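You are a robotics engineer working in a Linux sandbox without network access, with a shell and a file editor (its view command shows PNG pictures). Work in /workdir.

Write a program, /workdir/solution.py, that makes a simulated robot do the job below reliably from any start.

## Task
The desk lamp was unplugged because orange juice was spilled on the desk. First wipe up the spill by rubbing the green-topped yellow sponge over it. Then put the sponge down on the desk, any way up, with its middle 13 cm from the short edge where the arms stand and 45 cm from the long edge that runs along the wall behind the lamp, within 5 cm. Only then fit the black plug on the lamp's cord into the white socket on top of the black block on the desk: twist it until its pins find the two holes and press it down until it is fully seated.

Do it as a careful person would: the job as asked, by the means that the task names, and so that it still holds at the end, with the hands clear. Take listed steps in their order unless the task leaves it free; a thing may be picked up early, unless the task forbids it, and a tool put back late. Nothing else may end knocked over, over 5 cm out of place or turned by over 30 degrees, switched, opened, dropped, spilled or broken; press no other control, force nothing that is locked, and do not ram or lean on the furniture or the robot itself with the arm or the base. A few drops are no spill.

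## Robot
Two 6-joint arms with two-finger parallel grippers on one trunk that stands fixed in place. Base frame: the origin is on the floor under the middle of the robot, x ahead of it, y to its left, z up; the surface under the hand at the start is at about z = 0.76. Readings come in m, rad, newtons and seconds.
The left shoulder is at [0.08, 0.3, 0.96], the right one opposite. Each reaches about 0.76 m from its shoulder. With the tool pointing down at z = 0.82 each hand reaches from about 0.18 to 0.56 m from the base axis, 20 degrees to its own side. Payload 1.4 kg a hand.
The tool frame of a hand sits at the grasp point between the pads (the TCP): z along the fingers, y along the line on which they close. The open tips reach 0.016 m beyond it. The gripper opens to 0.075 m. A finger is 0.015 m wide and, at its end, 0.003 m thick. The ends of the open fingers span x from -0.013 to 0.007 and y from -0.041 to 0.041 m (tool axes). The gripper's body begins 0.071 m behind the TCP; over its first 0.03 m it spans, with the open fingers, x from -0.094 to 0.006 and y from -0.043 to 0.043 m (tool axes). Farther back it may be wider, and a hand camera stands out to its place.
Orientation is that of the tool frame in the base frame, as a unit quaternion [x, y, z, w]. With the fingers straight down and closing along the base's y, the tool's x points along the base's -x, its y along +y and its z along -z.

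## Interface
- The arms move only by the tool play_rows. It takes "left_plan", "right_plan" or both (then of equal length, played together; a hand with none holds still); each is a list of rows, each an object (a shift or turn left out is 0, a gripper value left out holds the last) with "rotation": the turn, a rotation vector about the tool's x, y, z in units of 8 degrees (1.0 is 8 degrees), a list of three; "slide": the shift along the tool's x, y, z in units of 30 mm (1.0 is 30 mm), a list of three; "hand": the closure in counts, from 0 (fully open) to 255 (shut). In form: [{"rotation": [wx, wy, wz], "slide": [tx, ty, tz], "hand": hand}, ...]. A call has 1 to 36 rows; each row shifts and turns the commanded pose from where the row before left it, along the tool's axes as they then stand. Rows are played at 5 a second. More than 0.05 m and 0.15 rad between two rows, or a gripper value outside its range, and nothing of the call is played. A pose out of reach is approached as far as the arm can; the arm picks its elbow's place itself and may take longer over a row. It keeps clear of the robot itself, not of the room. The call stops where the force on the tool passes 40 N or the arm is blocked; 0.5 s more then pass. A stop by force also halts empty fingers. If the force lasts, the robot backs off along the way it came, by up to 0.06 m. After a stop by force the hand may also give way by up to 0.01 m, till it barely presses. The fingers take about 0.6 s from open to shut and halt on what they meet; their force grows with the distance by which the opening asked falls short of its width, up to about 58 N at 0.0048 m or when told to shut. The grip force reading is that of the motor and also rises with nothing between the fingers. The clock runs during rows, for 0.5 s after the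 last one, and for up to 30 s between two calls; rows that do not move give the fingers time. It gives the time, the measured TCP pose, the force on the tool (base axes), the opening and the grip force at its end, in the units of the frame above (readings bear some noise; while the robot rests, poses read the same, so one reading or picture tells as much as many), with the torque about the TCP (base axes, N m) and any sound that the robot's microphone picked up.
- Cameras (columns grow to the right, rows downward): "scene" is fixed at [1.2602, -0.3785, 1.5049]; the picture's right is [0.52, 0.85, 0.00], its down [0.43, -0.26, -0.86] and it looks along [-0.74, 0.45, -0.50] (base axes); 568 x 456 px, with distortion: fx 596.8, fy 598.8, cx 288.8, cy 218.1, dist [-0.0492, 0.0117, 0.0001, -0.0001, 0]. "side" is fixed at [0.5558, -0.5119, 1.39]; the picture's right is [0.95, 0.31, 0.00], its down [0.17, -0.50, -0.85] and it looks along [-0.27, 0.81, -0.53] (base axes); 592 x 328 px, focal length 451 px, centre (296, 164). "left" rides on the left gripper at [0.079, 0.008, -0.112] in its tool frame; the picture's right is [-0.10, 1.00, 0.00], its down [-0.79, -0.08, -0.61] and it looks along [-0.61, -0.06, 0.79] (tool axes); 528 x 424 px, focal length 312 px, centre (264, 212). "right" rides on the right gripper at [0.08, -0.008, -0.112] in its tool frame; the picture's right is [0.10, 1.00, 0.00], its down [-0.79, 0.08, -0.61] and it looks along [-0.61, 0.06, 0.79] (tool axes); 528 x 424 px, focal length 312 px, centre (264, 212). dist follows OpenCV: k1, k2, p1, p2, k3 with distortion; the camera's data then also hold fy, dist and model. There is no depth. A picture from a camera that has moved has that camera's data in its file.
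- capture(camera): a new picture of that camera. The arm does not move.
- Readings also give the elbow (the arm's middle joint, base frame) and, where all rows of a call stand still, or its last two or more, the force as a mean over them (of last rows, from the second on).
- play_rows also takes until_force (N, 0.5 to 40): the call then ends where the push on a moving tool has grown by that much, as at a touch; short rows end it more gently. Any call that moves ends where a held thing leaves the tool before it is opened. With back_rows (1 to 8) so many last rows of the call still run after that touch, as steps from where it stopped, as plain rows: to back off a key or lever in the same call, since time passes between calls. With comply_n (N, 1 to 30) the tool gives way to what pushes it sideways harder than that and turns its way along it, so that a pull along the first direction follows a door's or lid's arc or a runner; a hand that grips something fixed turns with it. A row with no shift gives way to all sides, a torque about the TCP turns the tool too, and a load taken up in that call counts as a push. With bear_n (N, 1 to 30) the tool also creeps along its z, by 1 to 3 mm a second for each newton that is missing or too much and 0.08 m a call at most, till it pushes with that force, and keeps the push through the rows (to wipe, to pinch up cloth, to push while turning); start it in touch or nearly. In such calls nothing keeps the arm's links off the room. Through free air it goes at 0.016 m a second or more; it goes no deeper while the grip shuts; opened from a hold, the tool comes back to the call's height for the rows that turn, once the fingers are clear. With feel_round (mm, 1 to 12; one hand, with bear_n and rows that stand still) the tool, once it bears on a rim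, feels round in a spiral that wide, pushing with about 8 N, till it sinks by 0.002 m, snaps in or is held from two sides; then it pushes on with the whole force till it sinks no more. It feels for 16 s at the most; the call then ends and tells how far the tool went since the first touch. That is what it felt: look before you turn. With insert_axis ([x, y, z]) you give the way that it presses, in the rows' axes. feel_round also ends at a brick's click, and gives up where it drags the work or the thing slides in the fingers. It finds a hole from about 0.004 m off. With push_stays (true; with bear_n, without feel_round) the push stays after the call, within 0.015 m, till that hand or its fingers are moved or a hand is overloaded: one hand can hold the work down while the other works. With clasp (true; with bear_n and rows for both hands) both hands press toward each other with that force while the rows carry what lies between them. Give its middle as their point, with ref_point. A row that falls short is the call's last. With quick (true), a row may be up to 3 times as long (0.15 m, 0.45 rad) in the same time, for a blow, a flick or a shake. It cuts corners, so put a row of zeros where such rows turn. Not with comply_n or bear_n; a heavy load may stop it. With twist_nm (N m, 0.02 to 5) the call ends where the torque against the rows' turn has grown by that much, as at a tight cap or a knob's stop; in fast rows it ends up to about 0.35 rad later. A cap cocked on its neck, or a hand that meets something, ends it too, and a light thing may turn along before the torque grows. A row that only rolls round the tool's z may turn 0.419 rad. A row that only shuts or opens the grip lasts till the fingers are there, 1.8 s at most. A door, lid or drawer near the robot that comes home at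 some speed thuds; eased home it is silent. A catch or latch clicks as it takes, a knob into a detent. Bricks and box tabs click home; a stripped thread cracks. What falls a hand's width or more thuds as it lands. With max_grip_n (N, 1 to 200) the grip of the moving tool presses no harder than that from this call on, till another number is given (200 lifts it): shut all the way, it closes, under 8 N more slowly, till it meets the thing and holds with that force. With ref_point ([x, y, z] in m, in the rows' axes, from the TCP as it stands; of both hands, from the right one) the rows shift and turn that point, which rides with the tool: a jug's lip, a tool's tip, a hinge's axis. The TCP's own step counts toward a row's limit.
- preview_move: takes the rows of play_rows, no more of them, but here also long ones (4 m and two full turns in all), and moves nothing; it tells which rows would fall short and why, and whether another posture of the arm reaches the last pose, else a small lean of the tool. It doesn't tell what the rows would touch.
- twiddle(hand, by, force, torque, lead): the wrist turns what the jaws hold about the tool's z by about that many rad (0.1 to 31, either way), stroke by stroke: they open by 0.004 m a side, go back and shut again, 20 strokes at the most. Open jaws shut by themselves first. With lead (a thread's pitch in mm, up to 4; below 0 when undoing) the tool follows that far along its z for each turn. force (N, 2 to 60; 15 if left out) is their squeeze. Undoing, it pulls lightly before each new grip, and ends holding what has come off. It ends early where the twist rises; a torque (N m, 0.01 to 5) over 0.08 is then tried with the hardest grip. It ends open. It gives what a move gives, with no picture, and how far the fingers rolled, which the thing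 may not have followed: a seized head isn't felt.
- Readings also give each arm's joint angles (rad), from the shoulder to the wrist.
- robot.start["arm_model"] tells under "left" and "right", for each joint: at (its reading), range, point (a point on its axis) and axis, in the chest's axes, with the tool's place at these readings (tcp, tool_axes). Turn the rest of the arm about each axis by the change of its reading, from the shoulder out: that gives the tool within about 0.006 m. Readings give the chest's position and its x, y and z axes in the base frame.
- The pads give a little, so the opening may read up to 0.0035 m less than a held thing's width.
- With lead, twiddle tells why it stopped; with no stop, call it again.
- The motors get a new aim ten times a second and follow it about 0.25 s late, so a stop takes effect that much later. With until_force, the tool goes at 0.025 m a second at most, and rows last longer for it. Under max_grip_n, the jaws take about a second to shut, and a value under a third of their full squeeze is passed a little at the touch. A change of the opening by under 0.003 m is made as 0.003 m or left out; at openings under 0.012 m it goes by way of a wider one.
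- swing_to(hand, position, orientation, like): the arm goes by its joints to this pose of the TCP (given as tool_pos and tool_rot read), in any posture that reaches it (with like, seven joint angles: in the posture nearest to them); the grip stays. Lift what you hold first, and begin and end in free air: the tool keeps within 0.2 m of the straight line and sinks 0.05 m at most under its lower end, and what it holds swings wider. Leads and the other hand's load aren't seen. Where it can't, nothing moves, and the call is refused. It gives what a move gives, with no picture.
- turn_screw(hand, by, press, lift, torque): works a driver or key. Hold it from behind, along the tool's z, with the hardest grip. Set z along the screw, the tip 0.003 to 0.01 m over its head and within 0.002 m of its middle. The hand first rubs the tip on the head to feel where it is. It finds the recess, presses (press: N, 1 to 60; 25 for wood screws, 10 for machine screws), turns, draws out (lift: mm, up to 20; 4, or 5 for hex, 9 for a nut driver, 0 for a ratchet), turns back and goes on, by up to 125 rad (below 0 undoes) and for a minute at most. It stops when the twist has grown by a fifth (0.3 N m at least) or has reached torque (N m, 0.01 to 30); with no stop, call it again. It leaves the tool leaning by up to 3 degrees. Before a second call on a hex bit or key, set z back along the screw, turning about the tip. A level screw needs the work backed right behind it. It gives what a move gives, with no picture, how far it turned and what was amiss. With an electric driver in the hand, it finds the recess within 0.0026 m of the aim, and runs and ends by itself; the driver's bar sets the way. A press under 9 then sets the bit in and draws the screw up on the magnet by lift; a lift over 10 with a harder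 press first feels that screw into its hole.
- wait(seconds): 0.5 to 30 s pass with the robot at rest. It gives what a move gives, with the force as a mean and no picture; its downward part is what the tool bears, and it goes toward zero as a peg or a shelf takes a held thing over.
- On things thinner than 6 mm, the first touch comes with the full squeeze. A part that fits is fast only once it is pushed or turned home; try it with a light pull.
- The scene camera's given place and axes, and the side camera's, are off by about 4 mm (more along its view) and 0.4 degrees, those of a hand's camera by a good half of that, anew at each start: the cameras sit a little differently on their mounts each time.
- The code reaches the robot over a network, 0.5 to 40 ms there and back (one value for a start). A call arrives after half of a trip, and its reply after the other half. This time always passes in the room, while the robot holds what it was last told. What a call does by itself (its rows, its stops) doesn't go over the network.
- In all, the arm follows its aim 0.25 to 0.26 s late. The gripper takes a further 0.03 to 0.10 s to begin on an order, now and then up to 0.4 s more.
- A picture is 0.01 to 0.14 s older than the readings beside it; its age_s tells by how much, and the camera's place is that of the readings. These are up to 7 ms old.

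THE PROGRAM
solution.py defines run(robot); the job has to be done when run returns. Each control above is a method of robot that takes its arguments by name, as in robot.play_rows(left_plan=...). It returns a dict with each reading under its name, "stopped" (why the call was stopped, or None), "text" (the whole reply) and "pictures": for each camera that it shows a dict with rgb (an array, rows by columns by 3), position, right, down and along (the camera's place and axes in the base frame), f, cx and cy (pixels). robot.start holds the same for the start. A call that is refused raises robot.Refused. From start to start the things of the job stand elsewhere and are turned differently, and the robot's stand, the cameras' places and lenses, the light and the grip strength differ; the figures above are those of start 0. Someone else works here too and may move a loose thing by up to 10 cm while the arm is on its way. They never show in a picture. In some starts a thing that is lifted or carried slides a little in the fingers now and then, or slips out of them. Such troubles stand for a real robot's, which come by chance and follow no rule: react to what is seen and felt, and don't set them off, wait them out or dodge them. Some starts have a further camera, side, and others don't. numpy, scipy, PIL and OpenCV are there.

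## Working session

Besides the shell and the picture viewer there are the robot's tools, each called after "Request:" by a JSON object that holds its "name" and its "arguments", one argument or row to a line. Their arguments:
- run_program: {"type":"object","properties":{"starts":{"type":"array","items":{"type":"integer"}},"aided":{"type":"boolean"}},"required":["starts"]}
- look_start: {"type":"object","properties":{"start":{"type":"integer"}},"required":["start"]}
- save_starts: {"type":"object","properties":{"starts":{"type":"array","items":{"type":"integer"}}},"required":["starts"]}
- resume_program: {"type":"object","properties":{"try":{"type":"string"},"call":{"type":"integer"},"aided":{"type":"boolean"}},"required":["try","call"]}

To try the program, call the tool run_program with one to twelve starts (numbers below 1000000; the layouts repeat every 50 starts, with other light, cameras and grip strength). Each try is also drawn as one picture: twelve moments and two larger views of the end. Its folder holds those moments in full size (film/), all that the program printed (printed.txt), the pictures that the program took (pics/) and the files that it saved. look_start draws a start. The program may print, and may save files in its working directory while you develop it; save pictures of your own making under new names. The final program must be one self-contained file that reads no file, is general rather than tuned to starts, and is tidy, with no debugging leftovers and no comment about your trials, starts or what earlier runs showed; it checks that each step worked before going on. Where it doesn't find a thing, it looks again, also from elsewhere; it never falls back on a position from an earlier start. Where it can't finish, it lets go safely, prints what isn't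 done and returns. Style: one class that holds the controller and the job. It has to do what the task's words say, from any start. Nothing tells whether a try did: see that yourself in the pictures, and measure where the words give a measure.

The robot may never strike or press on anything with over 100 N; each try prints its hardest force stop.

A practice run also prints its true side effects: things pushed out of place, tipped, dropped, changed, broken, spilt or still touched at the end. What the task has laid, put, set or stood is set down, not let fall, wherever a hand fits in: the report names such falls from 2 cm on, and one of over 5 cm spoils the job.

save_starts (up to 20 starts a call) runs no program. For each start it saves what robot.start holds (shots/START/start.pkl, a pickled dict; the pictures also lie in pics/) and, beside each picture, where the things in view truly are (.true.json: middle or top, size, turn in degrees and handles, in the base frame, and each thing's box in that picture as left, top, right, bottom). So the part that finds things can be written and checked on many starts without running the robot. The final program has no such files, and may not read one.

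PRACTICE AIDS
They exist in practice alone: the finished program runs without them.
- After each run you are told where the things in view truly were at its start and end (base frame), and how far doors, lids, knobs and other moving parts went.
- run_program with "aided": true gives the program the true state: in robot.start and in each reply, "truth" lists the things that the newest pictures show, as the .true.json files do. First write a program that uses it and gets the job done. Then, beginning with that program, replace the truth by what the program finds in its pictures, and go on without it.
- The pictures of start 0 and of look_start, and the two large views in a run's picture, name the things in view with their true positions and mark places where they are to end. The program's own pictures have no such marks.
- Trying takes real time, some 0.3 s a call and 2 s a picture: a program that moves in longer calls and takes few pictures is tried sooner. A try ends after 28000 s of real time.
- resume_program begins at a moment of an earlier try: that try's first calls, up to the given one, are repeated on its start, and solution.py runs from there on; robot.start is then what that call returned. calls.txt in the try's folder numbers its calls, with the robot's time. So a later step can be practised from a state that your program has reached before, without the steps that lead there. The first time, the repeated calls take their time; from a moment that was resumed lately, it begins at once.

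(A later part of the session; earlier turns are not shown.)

```bash
cd /workdir && cat src/o_room.py src/p_sponge.py src/q_plan.py
```

```text
    # -------------------------------------------------------------------- room

    def desk_axes(self):
        """Along the desk away from the arms, and across it toward the wall."""
        return heading(self.desk_azimuth), heading(self.desk_azimuth + np.pi / 2)

    def fixed_views(self):
        return [view for name, view in self.first_views.items() if name not in SIDES]

    def fresh_views(self):
        """New pictures from the fixed cameras."""
        return [Record(**{**vars(view), "rgb": make_view(self.robot.capture(camera=name)["pictures"][name], self.gains[name]).rgb})
                for name, view in self.first_views.items() if name not in SIDES]

    def align_cameras(self):
        """Shift the fixed cameras so that they show the socket where the hand has found it."""
        for view in self.fixed_views():
            view.p = view.p - plate_offset(view, self.socket, self.desk_azimuth)

    def find_corner(self):
        """Measure where the desk's short edge meets the long edge by the wall."""
        along, across = self.desk_axes()
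        origin = np.r_[self.socket[:2], DESK_Z]
        beside = np.r_[np.linspace(-0.28, -0.09, 35), np.linspace(0.11, 0.22, 25)]
        for target in (origin - 0.3 * along - 0.3 * across, origin - 0.3 * along, origin - 0.15 * along):
            self.look_from(target, 0, 0, 0.99)
            views = self.views + self.fixed_views()
            long = edge_distance(views, origin, across, np.outer(beside, along), (0.04, 0.3))
            short = edge_distance(views, origin, -along, np.outer(np.linspace(-0.5, 0.03, 60), across), (0.1, 0.6))
            if long and short:
                self.corner = origin + long * across - short * along
                return
        raise GiveUp("the desk's edges were not found")

    def map_desk(self):
        """Keep how far each place on the desk is from bulky things other than the socket and the sponge."""
        along, across = self.desk_axes()
        points = level_grid(self.corner + 0.35 * (along - across) + 0.005 * UP, 0.35, 0.005, self.desk_azimuth)
        bulky = bulky_things(self.views + self.fixed_views(), points) & (self.block_distance(points) > 0.05)
        bulky &= box_distance(points, self.sponge.middle, self.sponge.yaw, SPONGE_SIZE / 2) > 0.04
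        self.bulky = 0.005 * cv2.distanceTransform((~bulky).astype(np.uint8), cv2.DIST_L2, 3)

    def block_distance(self, points):
        rise = (SOCKET_Z - DESK_Z) * UP
        return np.minimum(box_distance(points, self.socket - rise, self.desk_azimuth, rise + [PLATE_HALF, PLATE_HALF, 0]),
                          box_distance(points, self.socket - 1.16 * rise, self.desk_azimuth, rise + [BLOCK_HALF, BLOCK_HALF, 0]))

    def room_distance(self, points, sponge=True):
        """How far points are from the wall and from what stands on the desk, the plug aside."""
        along, across = self.desk_axes()
        cells = np.clip(np.rint(np.stack([(points - self.corner) @ along, (points - self.corner) @ across + 0.7]) / 0.005), 0, 140)
        beside = self.bulky[tuple(cells.astype(int))]
        distances = [np.hypot(beside, np.maximum(points[..., 2] - DESK_Z - BULKY_HEIGHT, 0)), self.block_distance(points),
                     WALL_BEHIND_SOCKET - (points - self.socket) @ across]
        if sponge:
            distances.append(box_distance(points, self.sponge.middle, self.sponge.yaw, SPONGE_SIZE / 2))
        return np.min(distances, 0)

    @staticmethod
    def hand_balls(p, axes, opening, load):
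        """The centres and radii of balls that cover the fingers, what they hold, and the hand at these poses."""
        finger = FINGER_BALLS + [0.0, opening / 2, 0.0, 0.0]
        balls = np.vstack([finger, finger * [1, -1, 1, 1]] + [load] * (load is not None) + [HAND_BALLS])
        return np.asarray(p)[..., None, :] + balls[:, :3] @ np.swapaxes(axes, -1, -2), balls[:, 3]

    def clearance(self, p, axes, opening, sponge=True, plug=False, load=None):
        """How far the hand stays from the room; its fingers may come down to the desk."""
        centres, radii = self.hand_balls(p, axes, opening, load)
        distance = self.room_distance(centres, sponge)
        above = centres[..., 2] - DESK_Z + 0.008 * (np.arange(len(radii)) < 2 * len(FINGER_BALLS))
        if plug and self.plug is not None:
            distance = np.minimum(distance, box_distance(centres, np.r_[middle_of(self.plug)[:2], DESK_Z], 0.0, [0.025, 0.025, 0.09]))
        return np.minimum((np.minimum(distance, above) - radii).min(-1), self.wall_room(p, axes))

    # -------------------------------------------------------- sponge and spill

    def find_sponge(self, guess):
        """Look for the sponge where it was last thought to be, then wherever the other cameras show it."""
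        for attempt, swing in enumerate((0, -40, 30, 0, -40, 30)):
            view = self.look_from([guess[0], guess[1], DESK_Z], swing, 0, 0.99 if attempt % 3 == 0 else 0.96)
            sponge = view and fit_sponge(view, guess, 0.13)
            if sponge:
                self.sponge = sponge
                return view
            guess = sponge_candidates([*filter(None, [view]), *self.fresh_views()])[attempt // 4][0]
        raise GiveUp("the sponge was not found")

    def sponge_goal(self):
        along, across = self.desk_axes()
        return self.corner + GOAL_FROM_SHORT_EDGE * along - GOAL_FROM_LONG_EDGE * across + UP * SPONGE_SIZE[2] / 2

    def best_azimuth(self, places, lean, near):
        """The azimuth in which the hand, holding the sponge, best reaches all of these places, and its merit."""
        azimuths = self.radial(places[0]) + np.radians(np.arange(-90, 91, 10))
        axes = leaning(azimuths, lean)[:, None]
        merit = np.minimum(self.margin(places, axes) / 0.25, self.clearance(places, axes, 0.05, False, True) / 0.015)
        merit = np.minimum(merit.min(1), 1.0) - 0.05 * abs(wrap(azimuths - near)) - 0.1 * abs(azimuths - azimuths[9])
        return azimuths[merit.argmax()], merit.max()

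    def plan_sponge(self, errands):
        """The pose in which to take the sponge by its long sides so that the hand also reaches these places."""
        plans = []
        for flip, lean, shift in product((0.0, np.pi), np.radians(np.arange(0, 51, 5)), (0.0, 0.012)):
            azimuth = self.sponge.yaw + flip
            axes = leaning(azimuth, lean)
            offset = UP * (0.016 * np.cos(lean) - 0.005) - heading(azimuth) * (0.01 * np.sin(lean) + shift)
            way = self.sponge.middle + offset + np.outer([0.0, 1.0], 0.02 * UP - 0.05 * axes[:, 2])
            merits = [self.margin(way, axes).min() / 0.2, self.clearance(way, axes, FULL_OPENING, False, True).min() / 0.012]
            for place in errands:
                nearer = np.r_[place[:2], way[0, 2]] - heading(self.radial(place)) * (0.01 * np.sin(lean) + shift)
                merits.append(self.best_azimuth(nearer[None], lean, self.radial(place))[1])
            plans.append((min(*merits, 1.0) + 0.2 * min(merits[0], 1.0) - 0.15 * abs(lean - 0.45) - 8 * shift, flip, lean, offset))
        _, flip, lean, offset = max(plans, key=lambda plan: plan[0])
        return Record(azimuth=self.sponge.yaw + flip, lean=lean, offset=offset)

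    def take_sponge(self, errands):
        """Pick the sponge up; tell how it sits in the hand."""
        for attempt in range(6):
            if attempt:
                self.find_sponge(self.sponge.middle)
            plan = self.plan_sponge(errands)
            axes = leaning(plan.azimuth, plan.lean)
            self.travel(self.sponge.middle + plan.offset + 0.02 * UP - 0.05 * axes[:, 2], axes, opening=FULL_OPENING, within=0.005)
            seen = fit_sponge(self.look(), self.sponge.middle, 0.05) or attempt > 1 and self.sponge
            if not seen or np.linalg.norm(seen.middle - self.sponge.middle) > 0.02:
                continue
            turn = wrap(seen.yaw - plan.azimuth, np.pi)
            self.sponge, axes, self.lead = seen, rot(UP * turn) @ axes, np.zeros(6)
            p = seen.middle + rot(UP * turn) @ plan.offset
            if self.approach(p + 0.018 * UP - 0.022 * axes[:, 2], axes, [0.005 * UP - 0.01 * axes[:, 2]], 0.003):
                seen = fit_sponge(self.look(), seen.middle, 0.03)
                if seen is not None and np.linalg.norm(seen.middle - self.sponge.middle) > 0.008:
                    continue
                if self.approach(p, axes, [], 0.004):
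                    self.grip(0.0, max_grip_n=SPONGE_GRIP)
                    if 0.02 < self.opening() < 0.064:
                        p, axes = self.pose()
                        return Record(lean=plan.lean, middle=axes.T @ (self.sponge.middle - p) * [1, 0, 1])
            self.let_go(back=0.04 * UP)
        raise GiveUp("the sponge could not be picked up")

    def bring_sponge(self, hold, middle, axes):
        """Carry the sponge low over the desk and lower it onto a place; tell whether it is still in the hand."""
        p = middle - axes @ hold.middle
        arrived = self.travel(p + 0.012 * UP, axes, p[2] + 0.018, SPONGE_BALLS, step=0.02)
        self.sponge.middle = np.r_[(self.pose()[0] + self.pose()[1] @ hold.middle)[:2], middle[2]]
        return arrived and self.follow([self.bearing(self.as_read(p, axes), hold.middle, -2 * UP)] * 2, 0.008) and self.holding()

    def wipe(self, hold, juice, force):
        """Rub the sponge to and fro over the juice; tell whether it stayed in the hand."""
        middle = np.r_[(juice.min(0) + juice.max(0))[:2] / 2, DESK_Z + SPONGE_SIZE[2] / 2]
        around = middle + 0.04 * heading(np.arange(4) * np.pi / 2)
        azimuth, _ = self.best_azimuth(around, hold.lean, azimuth_of(self.pose()[1][:, 1]) - np.pi / 2)
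        axes, frame = leaning(azimuth, hold.lean), rot(UP * azimuth)
        local = (juice - middle) @ frame
        low, high = local.min(0), local.max(0)
        along = (low[0] + high[0]) / 2 + max((high[0] - low[0]) / 2 - 0.02, 0.012) * np.array([-1, 1])
        across = (low[1] + high[1]) / 2 + max((high[1] - low[1]) / 2 + 0.005, 0.03) * np.array([-1, 1, -1])
        stops = [self.free_for_sponge(hold, middle + frame @ [lane, side, 0.0], middle, azimuth) for lane in along for side in across]
        if not self.bring_sponge(hold, stops[0], axes):
            return False
        depth = 0.003
        for stroke in (stops[:3], stops[3:], stops[:3], stops[3:]):
            poses = [self.as_read(stop - axes @ hold.middle - depth * UP, axes) for stop in stroke]
            self.follow([self.bearing(pose, hold.middle, -force * UP) for pose in poses], 0.015)
            self.sponge.middle = np.r_[(self.pose()[0] + self.pose()[1] @ hold.middle)[:2], middle[2]]
            if self.state["stopped"] or not self.holding():
                return False
            depth += np.clip(0.0005 * (force - self.force()[2]), -0.002, 0.002)
        return True

    def free_for_sponge(self, hold, stop, middle, azimuth):
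        """The place nearest to the end of a stroke that the arm reaches with the sponge clear of the block and the plug."""
        axes = leaning(azimuth, hold.lean)
        for share in np.linspace(1, 0, 11):
            place = middle + share * (stop - middle)
            rim = sponge_corners(place, azimuth)[::2]
            rim = np.vstack([rim, (rim[:, None] + rim[None]).reshape(-1, 3) / 2])
            beside_plug = self.plug is None or box_distance(middle_of(self.plug), place, azimuth, SPONGE_SIZE * [0.5, 0.5, 9]) > 0.025
            if beside_plug and self.room_distance(rim, sponge=False).min() > 0.006 and self.margin(place - axes @ hold.middle, axes) > 0.05:
                break
        return place

    def put_sponge_down(self, hold):
        """Set the sponge down where it belongs and let go of it."""
        goal = self.sponge_goal()
        azimuth, _ = self.best_azimuth(goal[None], hold.lean, azimuth_of(self.pose()[1][:, 1]) - np.pi / 2)
        self.bring_sponge(hold, goal, leaning(azimuth, hold.lean))

    def look_for_juice(self, place, half, least, spill=None):
        """The points of the desk round a place that are wet; with a spill, only those near it."""
        along, across = self.desk_axes()
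        points = level_grid([place[0], place[1], DESK_Z], half, 0.002, self.desk_azimuth)
        views = [self.look_from(points[len(points) // 2, len(points) // 2], swing, 0, 0.99) for swing in (-25, 25)]
        views = [*filter(None, views), *self.fresh_views()]
        allowed = ((points - self.corner) @ along > 0.008) & (self.room_distance(points, sponge=False) > 0.008)
        if spill is not None:
            allowed &= cKDTree(spill).query(points)[0] < 0.035
        return find_juice(views, points, allowed, self.sponge, least)

    def clean_up(self):
        """Wipe until the desk looks dry, and leave the sponge in its place."""
        along, across = self.desk_axes()
        for place in (self.sponge.middle, self.socket - 0.1 * along - 0.2 * across, self.socket - 0.3 * across):
            juice = self.look_for_juice(place, 0.2, 0.0004)
            if len(juice):
                break
        else:
            raise GiveUp("the spill was not found")
        spill, wipes = juice, 0
        for _ in range(8):
            hold = self.take_sponge([self.sponge_goal(), juice.mean(0)] if len(juice) else [self.sponge_goal()])
            if len(juice) == 0 or self.wipe(hold, juice, 5.0 + 2.0 * wipes):
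                wipes += len(juice) > 0
                self.put_sponge_down(hold)
            self.let_go(back=0.04 * UP)
            self.find_sponge(self.sponge.middle)
            if len(juice) and wipes:
                juice = self.look_for_juice(spill.mean(0), 0.13, 0.00012 * wipes ** 2, spill)
            if len(juice) == 0 and np.linalg.norm(self.sponge.middle - self.sponge_goal()) < 0.025:
                return
        raise GiveUp("juice is left on the desk" if len(juice) else "the sponge is not in its place")

    # ------------------------------------------------------ planning for the plug

    def reach_merit(self, plug, grasps):
        """For each grasp, how well the hand gets to the plug; 1 is with room to spare, below 0 it cannot."""
        p, axes = tool_at(plug.face, plug.axes, grasps)
        before = p - APPROACH * axes[..., 2]
        way = np.stack([p, before, before + 0.04 * UP])
        merit = np.minimum(self.margin(np.stack([p, before, p + 0.04 * UP]), axes).min(0) / 0.18, 1.0)
        for opening in np.unique(grasps.opening):
            same = (grasps.opening == opening) & (merit > -1)
            merit[same] = np.minimum(merit[same], self.clearance(way[:, same], axes[same], opening).min(0) / 0.01)
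        return merit

    def pick_merit(self, plug, grasps):
        return self.reach_merit(plug, grasps) - cord_trouble(plug, grasps)

    @staticmethod
    def way_off(axes):
        """The step that takes the open fingers off the upright plug and out from under its cord."""
        return 0.012 * UP - 0.028 * unit(axes[..., 2] * [1, 1, 0])

    def socket_merit(self, grasps, attitude):
        """For each grasp, how well the hand can fit the plug in this attitude; with some it only goes half in."""
        gap = np.outer(np.where(grasps.deep, 0.0, 0.011), UP)
        p, axes = tool_at(self.socket + gap, attitude, grasps)
        reach = self.margin(np.stack([p, p + 0.045 * UP - gap]), axes).min(0) / 0.18
        room = np.minimum(self.clearance(p, axes, 0.036) + 0.006 * ~grasps.deep, self.wall_room(p + self.way_off(axes), axes) + 0.006)
        aside = abs(wrap(azimuth_of(axes[..., 1]) - np.pi / 2 - self.radial(self.socket)))
        return np.minimum(np.minimum(reach, room / 0.006), 1.0) - 0.08 * aside

    def socket_attitudes(self, turn=0.0):
        """The attitudes in which the plug can be set into the holes, each with its cost: upright is best, a slight tilt reaches farther."""
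        across = heading(self.radial(self.socket) + np.pi / 2)
        return [(rot(-tilt * across) @ rot(UP * (self.desk_azimuth + flip + turn)), 3.0 * tilt)
                for flip, tilt in product((0.0, np.pi), (0.0, 0.07, 0.14, 0.21))]

    def fitting_merit(self, grasps):
        """For each grasp, how well the hand can fit the plug, also if that sits a little turned in the fingers."""
        merits = np.array([[self.socket_merit(grasps, axes) - cost for axes, cost in self.socket_attitudes(turn)]
                           for turn in (0.0, -0.15, 0.15)]).max(1)
        return np.minimum(merits[0], 0.7 * merits[0] + 0.3 * np.maximum(merits.min(0), -1.0))

    def socket_attitude(self, grasp):
        """The merit of fitting the plug with this grasp, and its attitude for that."""
        return max(((self.socket_merit(grasp, axes)[0] - cost, axes) for axes, cost in self.socket_attitudes()),
                   key=lambda option: option[0])

    def plan_plug(self, plug, grasps, fitting):
        """The best of these grasps both for taking the plug and for fitting it, and its merit."""
        taking = self.pick_merit(plug, grasps)
        merit = (np.minimum(taking, fitting) + 0.1 * (taking + fitting - 2)
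                 - 0.25 * abs(grasps.lean - 0.9) - 0.1 * ~grasps.deep)
        return merit.argmax(), merit.max()

    def cord_spots(self, plug, stretches):
        """The azimuth in which the cord runs to the lamp, and free spots within its reach with its swing and stretch."""
        lamp = self.socket + rot(UP * self.desk_azimuth) @ LAMP_FROM_SOCKET
        run, slack = azimuth_of(lamp - middle_of(plug)), np.linalg.norm((lamp - self.plug_home)[:2])
        spots = [(np.r_[(lamp - (slack + stretch) * heading(run + swing))[:2], DESK_Z + 0.02], swing, stretch)
                 for swing, stretch in product((0.0, -0.12, -0.24, -0.36, 0.12), stretches)]
        return run, [spot for spot in spots if self.room_distance(spot[0]) > 0.04] or spots[:1]

    def regrip_merit(self, plug, grasps, fitting):
        """For each grasp, how well the hand gets to it by letting the plug turn in loose fingers, and where the plug stands for that.

        The fingers keep it from falling over as long as they run along its pins.
        """
        spots = self.cord_spots(plug, (0.0, 0.03, 0.06))[1]
        stands = [put_plug(stood_up(plug), spot, swing) for spot, swing, _ in spots]
        merits = np.array([np.minimum(self.reach_merit(stand, grasps) - 0.3 * cord_trouble(stand, grasps), fitting)
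                           - 0.3 * abs(swing) - 4.0 * stretch
                           for stand, (_, swing, stretch) in zip(stands, spots)])
        return merits.max(0) - 0.3 * grasps.axes[:, 0, 1] ** 2 - 0.2, [stands[k] for k in merits.argmax(0)]

    def better_places(self, plug, grasps, fitting):
        """Poses in which the plug could be put down, each with the merit of going on from where it comes to rest.

        The springy cord lets it stand, or lie to the right or left of the cord's run, and undoes most of any other turn.
        """
        run, spots = self.cord_spots(plug, (0.0, 0.04))
        tipped = {tilt: moved_plug(stood_up(plug), 0.0, -np.radians(tilt) * heading(run)) for tilt in ENDINGS}
        rests = [with_slack_cord(tipped[tilt], run) for tilt in (-90, 0, 90)]
        aside = plug.axes[:, 2] @ heading(run + np.pi / 2)
        if abs(aside) > 0.5:
            rests[2 * int(aside > 0)] = plug
        good, turns, places = np.nonzero(fitting > 0.2)[0][::3], np.radians(np.arange(-75, 76, 25)), []
        for spot, swing, stretch in spots:
            merits = np.clip([[self.plan_plug(put_plug(rest, spot, swing + 0.3 * turn), pick(grasps, good), fitting[good])[1]
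                               for turn in turns] for rest in rests], -0.6, 1.0)
            merits = (merits + minimum_filter1d(merits, 3, mode="nearest")) / 2
            merits[1] = (merits[0] + merits[2]) / 2 if stretch else merits[1]
            for (tilt, chances), k in product(ENDINGS.items(), range(len(turns))):
                place = put_plug(tipped[tilt], spot, swing + turns[k])
                repeats = sum(np.exp(-np.square(np.r_[(place.face - old.face) / 0.06, rotvec(place.axes @ old.axes.T) / 0.7]).sum())
                              for old in self.places_tried)
                place.merit = chances @ merits[:, k] - 0.15 * abs(turns[k]) - 0.3 * abs(swing) - 2.0 * stretch - 0.3 * repeats
                places.append(place)
        return places

    def plan_shift(self, places, holds, taking):
        """The best of these holds for moving the plug, the place to move it to, and the merit of the plan."""
        plans = []
        for place in places:
            ease = np.minimum(taking, self.reach_merit(place, holds))
            ease -= 0.1 * abs(np.sin(holds.lean) - 0.8)
            merit = min(ease.max() + 0.15, 0.75) + 3 * min(ease.max() - 0.15, 0.0) + place.merit - 0.75
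            plans.append((merit, pick(holds, ease.argmax()), place))
        return max(plans, key=lambda plan: plan[0])

    def shift_holds(self, plug):
        """The holds, of any slant, by which the plug is best taken off the desk, and their merits."""
        holds = plug_grasps(NECK_LEANS, range(-110, 111, 10), 6)
        taking = self.pick_merit(plug, holds)
        keep = np.argsort(-taking)[:400:2]
        return pick(holds, keep), taking[keep]
```

```bash
cd /workdir && cat src/r_plug.py src/s_fit.py src/t_job.py
```

```text
    # --------------------------------------------------------- finding the plug

    def measure_plug(self, guess, floor):
        """Picture a place from several sides and fit the plug that rests there; None if there is none."""
        views, raised, plug = [], floor > DESK_Z, None
        for swing, lean, height in ((-40, 20, 0.92), (40, 20, 0.92), (0, 45, 0.9), (-35, 50, 0.89), (35, 50, 0.89)):
            views += filter(None, [self.look_from(guess, swing, lean, height + 0.02 * raised)])
            if len(views) < 2:
                continue
            if not raised:
                points = level_grid([guess[0], guess[1], floor], 0.05, 0.003)
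                guess = plug_candidates([*map(self.over_desk, views)], points, self.room_distance(points + 0.02 * UP) > 0.004, 1)[0][0]
            starts = search_plug(views, guess, 0.036 if raised else 0.015, floor) + [plug] * (plug is not None)
            fits = [fit_plug(views, start, [0.01] * 3 + [0.3] * 3 + [0.0004], play=0.0012) for start in starts]
            plug = max(fits, key=lambda fit: fit.match)
            roll_plug(views, plug, lambda pins: -abs(pins[:, 2]))
            resting = abs(plug.face[2] - floor - rest_height(plug.axes)) < 0.008
            if len(views) >= 3 and (plug.match < 0.42 or plug.match > 0.62 and plug.sure > 0.4 and resting):
                break
        if len(views) < 2 or plug.match < 0.5:
            return None
        plug.cord = trace_cord(views, plug, self.desk_axes()[0])
        return plug

    def over_desk(self, view):
        """The part of a view that has the desk behind it, and not the socket."""
        along, across = self.desk_axes()
        pixels = np.moveaxis(np.indices(view.clear.shape)[::-1], 0, -1)[::4, ::4] + 1.5
        points = on_plane(view, pixels, DESK_Z) - self.corner
        keep = (points @ along > 0.003) & (points @ across < -0.003)
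        for z in (DESK_Z, SOCKET_Z - 0.01):
            keep &= self.block_distance(on_plane(view, pixels, z)) > 0.002
        return Record(**{**vars(view), "clear": view.clear * cv2.resize(keep.astype(np.float32), view.clear.shape[::-1])})

    def plug_spots(self, views):
        """Places on the desk where the views show something like the plug, best first."""
        along, across = self.desk_axes()
        points = level_grid(self.corner + 0.3 * (along - across), 0.29, 0.004, self.desk_azimuth)
        allowed = (self.room_distance(points + 0.02 * UP) > 0.004) & (np.linalg.norm(points - self.socket, axis=-1) < 0.36)
        parts = [self.over_desk(view) for view in views]
        spots = plug_candidates(parts, points, allowed, 5)
        spots += [(spot, value - 0.15) for spot, value in plug_candidates(parts[:1], points, allowed, 3)
                  if min(np.linalg.norm(spot - other) for other, _ in spots) > 0.012]
        spots = [(spot, value + 0.15 * search_plug(views[:1], spot, 0.015, DESK_Z)[0].score) for spot, value in spots]
        return sorted(spots, key=lambda spot: -spot[1])

    def plug_guesses(self):
        """Places where the plug may rest, each with the height of what it rests on."""
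        along, across = self.desk_axes()
        if self.plug is not None and self.block_distance(middle_of(self.plug) * [1, 1, 0] + DESK_Z * UP) > 0.01:
            yield np.r_[middle_of(self.plug)[:2], DESK_Z + 0.026], DESK_Z
        for swing, target in ((0, -0.14 * across), (35, -0.04 * across), (-35, -0.2 * across)):
            views = [*filter(None, [self.look_from(self.socket - 0.05 * along + target, swing, 0, 0.99)]), *self.fresh_views()]
            white, weight = gather(views, level_grid(self.socket, 0.036, 0.002, self.desk_azimuth), whiteness)
            if white.sum() < 0.8 * weight.sum() and self.plug is not None:
                yield self.socket + 0.02 * UP, SOCKET_Z
            for guess, _ in self.plug_spots(views)[:2]:
                yield guess, DESK_Z

    def find_plug(self):
        for guess, floor in self.plug_guesses():
            plug = self.measure_plug(guess, floor)
            if plug:
                self.plug = plug
                return plug
        raise GiveUp("the plug was not found")

    def plug_in_socket(self):
        """The plug if it stands in the socket, with the gap that is left under its face; else None."""
        views = [*filter(None, (self.look_from(self.socket + 0.01 * UP, swing, 60, 0.87) for swing in (25, -10)))]
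        seen = [*filter(None, (measure_gap(view, self.socket, self.desk_azimuth) for view in views))]
        if not seen:
            return None
        plug = max(seen, key=lambda plug: plug.match)
        plug.gap, plug.faces = np.mean([each.gap for each in seen]), [plug.face] * len(views)
        plug.cord = trace_cord(views, plug, self.desk_axes()[0])
        return plug if plug.match > 0.42 and plug.gap < PIN_LENGTH - 0.003 else None

    # ---------------------------------------------------------- moving the plug

    def refit_plug(self, plug, span):
        """The plug's pose by one more picture from close by, or None if it is no longer there."""
        view = self.look()
        shifts = [np.zeros(3)] + [span * sign * view.axes[:, k] for k in (0, 1) for sign in (-1, 1)]
        fits = [fit_plug([view], moved_plug(plug, shift), [0.002] * 3 + [0.03] * 3 + [0.0001], expected=plug) for shift in shifts]
        fit = max(fits, key=lambda fit: fit.score)
        if fit.match > 0.4:
            return Record(**{**vars(plug), **vars(fit)})
        body = project(view, plug.face + np.outer(np.linspace(0.004, 0.034, 8), plug.axes[:, 2]))
        return plug if sample(wood_of(view), body).mean() < 0.2 else None

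    def take_plug(self, plug, grasp):
        """Close the fingers on the plug; give its pose in the tool's frame, or None."""
        p, axes = tool_at(plug.face, plug.axes, grasp)
        self.travel(p - APPROACH * axes[:, 2], axes, opening=grasp.opening, within=0.004)
        self.lead, back = np.zeros(6), -0.012 * axes[:, 2]
        for short in (0.02, 0.0, 0.0, None):
            plug = self.refit_plug(plug, 0.003)
            if plug is None:
                break
            p, axes = tool_at(plug.face, plug.axes, grasp)
            if np.linalg.norm((p - self.pose()[0]) @ axes / [0.002, 0.004, 0.003]) < (3 if short is None else 1):
                self.grip(0.0, max_grip_n=200)
                if abs(self.opening() - grasp.width) > 0.005:
                    break
                p, axes = self.pose()
                hold = Record(face=(plug.face - p) @ axes, axes=axes.T @ plug.axes, swell=0.4 * plug.swell)
                return moved_plug(hold, -middle_of(hold) * [0, 1, 0])
            if short is None or not self.approach(p - short * axes[:, 2], axes, [back], 0.002) and self.state["stopped"]:
                break
        self.let_go(grasp.opening)
        return None

    @staticmethod
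    def carrying(hold, face, axes):
        """Where the tool has to be for the plug that it holds to have this pose."""
        tool = axes @ hold.axes.T
        return face - tool @ hold.face, tool

    def held(self, hold):
        """The pose of the plug in the hand, in the base frame."""
        p, axes = self.pose()
        return Record(face=p + axes @ hold.face, axes=axes @ hold.axes)

    def carry_plug(self, hold, p, axes):
        """Take the plug to a pose of the tool, no higher than need be; tell whether it is still in the hand."""
        arrived = self.travel(p, axes, DESK_Z + 0.06, PLUG_BALLS, step=0.02) and self.rest(1)
        self.plug = self.held(hold)
        return arrived and self.holding()

    def inspect_plug(self, hold):
        """Measure how the plug sits in the hand, with the bare desk behind it; None if it is lost."""
        along, across = self.desk_axes()
        p = self.socket - 0.06 * along - 0.13 * across + 0.03 * UP
        leans = np.radians(np.arange(0, 61, 5))
        axes = leaning(self.radial(p), leans)
        axes = axes[np.minimum(self.margin(p, axes), 0.2).argmax()]
        if not self.carry_plug(hold, p, axes):
            return None
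        return fit_held_plug([self.look()], hold, np.radians(range(-90, 90, 15)))

    def set_plug_down(self, hold, p, axes):
        """Lower the held plug onto the desk, with the tool at this pose; tell whether it is still in the hand."""
        if self.carry_plug(hold, p + 0.015 * UP, axes):
            self.lead = np.zeros(6)
            self.approach(p + 0.004 * UP, axes, [0.011 * UP], 0.003)
            self.follow([(self.aim[self.side][0] - 0.006 * UP, self.aim[self.side][1])] * 2, 0.004)
            self.plug = self.held(hold)
        return self.holding()

    def regrip(self, hold, stand, grasp):
        """Stand the plug up and loosen the fingers, so that its cord turns it in them; give its likely new seat, or None."""
        if not self.set_plug_down(hold, *tool_at(stand.face, stand.axes, grasp)):
            return None
        self.bear(np.zeros(3), -UP)
        self.play([self.aim[self.side]], grasp.width + 0.008)
        self.grip(0.0)
        seat = Record(face=-grasp.p @ grasp.axes, axes=grasp.axes.T, swell=hold.swell)
        return seat if abs(self.opening() - grasp.width) < 0.005 else None

    # --------------------------------------------------------- fitting the plug

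    def hover(self, hold, holes, axes, height, within):
        """Hold the plug with its pins so high above the holes, coming from above."""
        aside = 0.008 * heading(self.radial(holes) - np.pi / 2)
        p, tool = self.carrying(hold, holes + (PIN_LENGTH + height) * UP, axes)
        return self.approach(p, tool, [0.015 * UP, 0.015 * UP + aside, 0.015 * UP], within)

    def sight(self, hold):
        """Picture the held plug over the socket; give its seat in the hand and the middle of the socket."""
        view = self.look()
        seen = fit_held_plug([view], hold, [0.0])
        if np.linalg.norm(tips_of(seen) - tips_of(hold)) > 0.0035 and seen.match > 0.4:
            hold = seen
        self.plug = self.held(hold)
        socket = view.p[2] > SOCKET_Z + 0.03 and track_socket(mask_plug(view, self.plug.face, self.plug.axes), self.socket, self.desk_azimuth)
        return hold, socket.middle if socket and np.linalg.norm(socket.middle - self.socket) < 0.007 else self.socket

    def twist_down(self, hold, force, twist):
        """Bear straight down on the plug, and twist it to and fro."""
        (p, axes), point = self.read_pose(), middle_of(hold)
        turns = [rot(UP * twist * share) @ axes for share in (0, 1, -1, 1, -1, 0, 0)]
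        return self.follow([self.bearing((p + (axes - turned) @ point, turned), point, -force * UP) for turned in turns], 0.015, 0.05)

    def seek_holes(self, hold, axes, pattern):
        """Set the pins down on the socket, here and there, until they sink in; give the plug's seat in the hand, or None."""
        self.lead, plate = np.zeros(6), -1.0
        if not self.carry_plug(hold, *self.carrying(hold, self.socket + 0.045 * UP, axes)):
            return None
        self.hover(hold, self.socket, axes, 0.012, 0.002)
        hold, holes = self.sight(hold)
        frame = rot(UP * azimuth_of(self.pose()[1][:, 2]))
        for along, across, turn in pattern:
            if self.state["stopped"] or not self.holding():
                return None
            if not self.hover(hold, holes + frame @ [along, across, 0.0], rot(UP * turn) @ axes, 0.005, 0.001):
                continue
            self.follow([(self.aim[self.side][0] - 0.0075 * UP, self.aim[self.side][1])] * 2, 0.004)
            self.twist_down(hold, 6.0, 0.08)
            level = tips_of(self.held(hold))[2] - holes[2]
            if level < max(-0.0035, plate - 0.0015):
                self.twist_down(hold, 12.0, 0.04)
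            plate = max(plate, level)
            self.bear(middle_of(hold), -2.0 * UP)
            hold, _ = self.sight(hold)
            off = tips_of(self.plug) - holes
            if self.holding() and off[2] < -0.004 and np.linalg.norm(off[:2]) < 0.02:
                return hold
        return None

    def press_home(self, hold):
        """Press the plug down, harder each time, until it snaps in; the slant makes up for the arm's flexing.

        The arm counts as blocked if it trails its command far for long, so the hardest pushes last only a moment.
        """
        point, way = middle_of(hold), 0.15 * heading(self.radial(self.socket)) - UP
        for force in PUSHES:
            pose = self.read_pose()
            steady = min(LASTING_LEAD / np.linalg.norm(rotvec(self.bearing(pose, point, way)[1] @ pose[1].T)), force, 24.0)
            built_up = all(self.holding() and self.bear(point, share * steady * way) for share in (0.8, 1.0))
            if self.snapped or not self.holding():
                break
            if built_up:
                self.bear(point, force * way, quick=True)

    def improve_hold(self, plug, hold, grasp):
        """Measure how the plug sits in the hand, and regrip it while that gives a better hold for the socket; None if it is lost."""
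        hold = self.inspect_plug(hold)
        for _ in range(3):
            merit = hold and self.socket_attitude(as_grasps(hold, grasp))[0]
            if hold is None or merit > 0.4:
                break
            grasps = all_round(as_grasps(hold, grasp))
            merits, stands = self.regrip_merit(plug, grasps, self.fitting_merit(grasps))
            if merits.max() < max(merit, -0.8):
                break
            plug, grasp = stands[merits.argmax()], pick(grasps, merits.argmax())
            expected = self.regrip(hold, plug, grasp)
            hold = expected and self.inspect_plug(expected)
            if hold:
                plug = moved_plug(plug, 0.0, UP * rotvec(expected.axes.T @ hold.axes)[2])
        return hold

    def fit_held(self, hold, grasp):
        """Put the plug that is in the hand into the socket; tell whether its pins went in."""
        for attempt, steps in enumerate((7, 18, 36)):
            hold = self.inspect_plug(hold) if attempt else hold
            merit, axes = self.socket_attitude(as_grasps(hold, grasp)) if hold else (-1.0, None)
            seated = merit > -0.5 and self.seek_holes(hold, axes, SEARCH_PATTERN[:steps])
            if seated and grasp.deep:
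                self.press_home(seated)
            if seated or merit <= -0.5 or not self.holding():
                break
        return bool(seated)

    def leave_plug(self, grasp):
        self.let_go(grasp.opening + 0.008, self.way_off(self.pose()[1]))

    def press_again(self, plug, lean):
        """Take the plug that stands in the socket by its neck and press it home."""
        grasps = plug_grasps(NECK_LEANS, (), 10)
        aside = abs(wrap(azimuth_of((plug.axes @ grasps.axes)[..., 1]) - np.pi / 2 - self.radial(self.socket)))
        grasp = pick(grasps, (self.pick_merit(plug, grasps) - 0.5 * aside - 0.8 * abs(grasps.lean - lean)).argmax())
        hold = self.take_plug(plug, grasp)
        if hold:
            self.twist_down(hold, 12.0, 0.03)
            self.press_home(hold)
            self.leave_plug(grasp)

    def bring_plug(self, grasps, fitting):
        """Take the plug to the socket, or else to a pose from which that is easier."""
        plug = self.find_plug()
        regripped = self.regrip_merit(plug, grasps, fitting)[0].reshape(-1, 72).max(1).repeat(72)
        fitting = np.maximum(fitting, regripped - 0.3 * grasps.axes[:, 0, 1] ** 8)
        best, merit = self.plan_plug(plug, grasps, fitting)
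        grasp, place = pick(grasps, best), None
        if merit < 0.3:
            shift = self.plan_shift(self.better_places(plug, grasps, fitting), *self.shift_holds(plug))
            if shift[0] > merit + 0.15:
                merit, grasp, place = shift
        if merit < -1.5:
            raise GiveUp("the plug lies where the hand cannot take it")
        hold = self.take_plug(plug, grasp)
        if hold is None:
            return
        if place is None:
            hold = self.improve_hold(plug, hold, grasp)
            if hold is None or self.fit_held(hold, grasp) or not self.holding():
                return self.leave_plug(grasp)
            places = self.better_places(plug, grasps, fitting) + [
                Record(**vars(put_plug(stood_up(self.plug), spot, 0.0)), merit=-0.8) for spot, _, _ in self.cord_spots(plug, [0.0])[1]]
            place = self.plan_shift(places, as_grasps(hold, grasp), np.ones(1))[2]
        self.places_tried.append(place)
        self.set_plug_down(hold, *self.carrying(hold, place.face, place.axes))
        self.let_go(grasp.opening)

    def plug_in(self):
        """Fit the plug into the socket, until it is heard to snap in and the pictures show no gap under it."""
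        grasps = plug_grasps(NECK_LEANS[NECK_LEANS <= 85], range(25, 71, 5), 5)
        fitting = self.fitting_merit(grasps)
        if fitting.max() < -0.2:
            raise GiveUp("the socket is out of reach")
        leans = [0.6, 0.75, 0.5, 0.9]
        entered = None
        for _ in range(16):
            if entered:
                self.press_again(entered, leans.pop(0))
            else:
                self.snapped = False
                self.bring_plug(grasps, fitting)
            entered = np.linalg.norm((self.plug.face - self.socket)[:2]) < 0.05 and self.plug_in_socket()
            if entered and self.snapped and entered.gap < 0.003:
                return
            if entered and not leans:
                break
        raise GiveUp("the plug did not snap home" if entered else "the plug is not in the socket")

    # --------------------------------------------------------------- whole job

    def survey(self):
        """Find the socket, which also calibrates the arm, and then the other things of the job."""
        views = list(self.first_views.values())
        sponge = sponge_candidates(views)[0][0]
        sockets = sorted((place for place, _ in socket_candidates(views)), key=lambda place: np.linalg.norm(place - sponge) > 0.45)
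        self.choose_arm(sockets[0])
        self.find_socket(sockets)
        self.align_cameras()
        self.find_sponge(sponge)
        self.find_corner()
        self.map_desk()
        self.plug_home = middle_of(self.find_plug())

    def withdraw(self):
        """Lower whatever is still in the hand until it rests, let go of it, and draw the arm back."""
        if self.holding():
            p, axes = self.pose()
            self.move(np.r_[p[:2], DESK_Z + 0.02], axes, step=0.005, until_force=8)
        if self.shut:
            self.let_go()
        self.park()

    def run(self):
        steps = [("look the desk over", self.survey), ("wipe up the spill and put the sponge away", self.clean_up),
                 ("fit the plug", self.plug_in)]
        try:
            while steps:
                steps[0][1]()
                steps.pop(0)
            print("The job is done.")
        except (GiveUp, self.robot.Refused) as trouble:
            print(f"Not done: {'; '.join(name for name, _ in steps)} ({trouble}).")
        self.withdraw()
```

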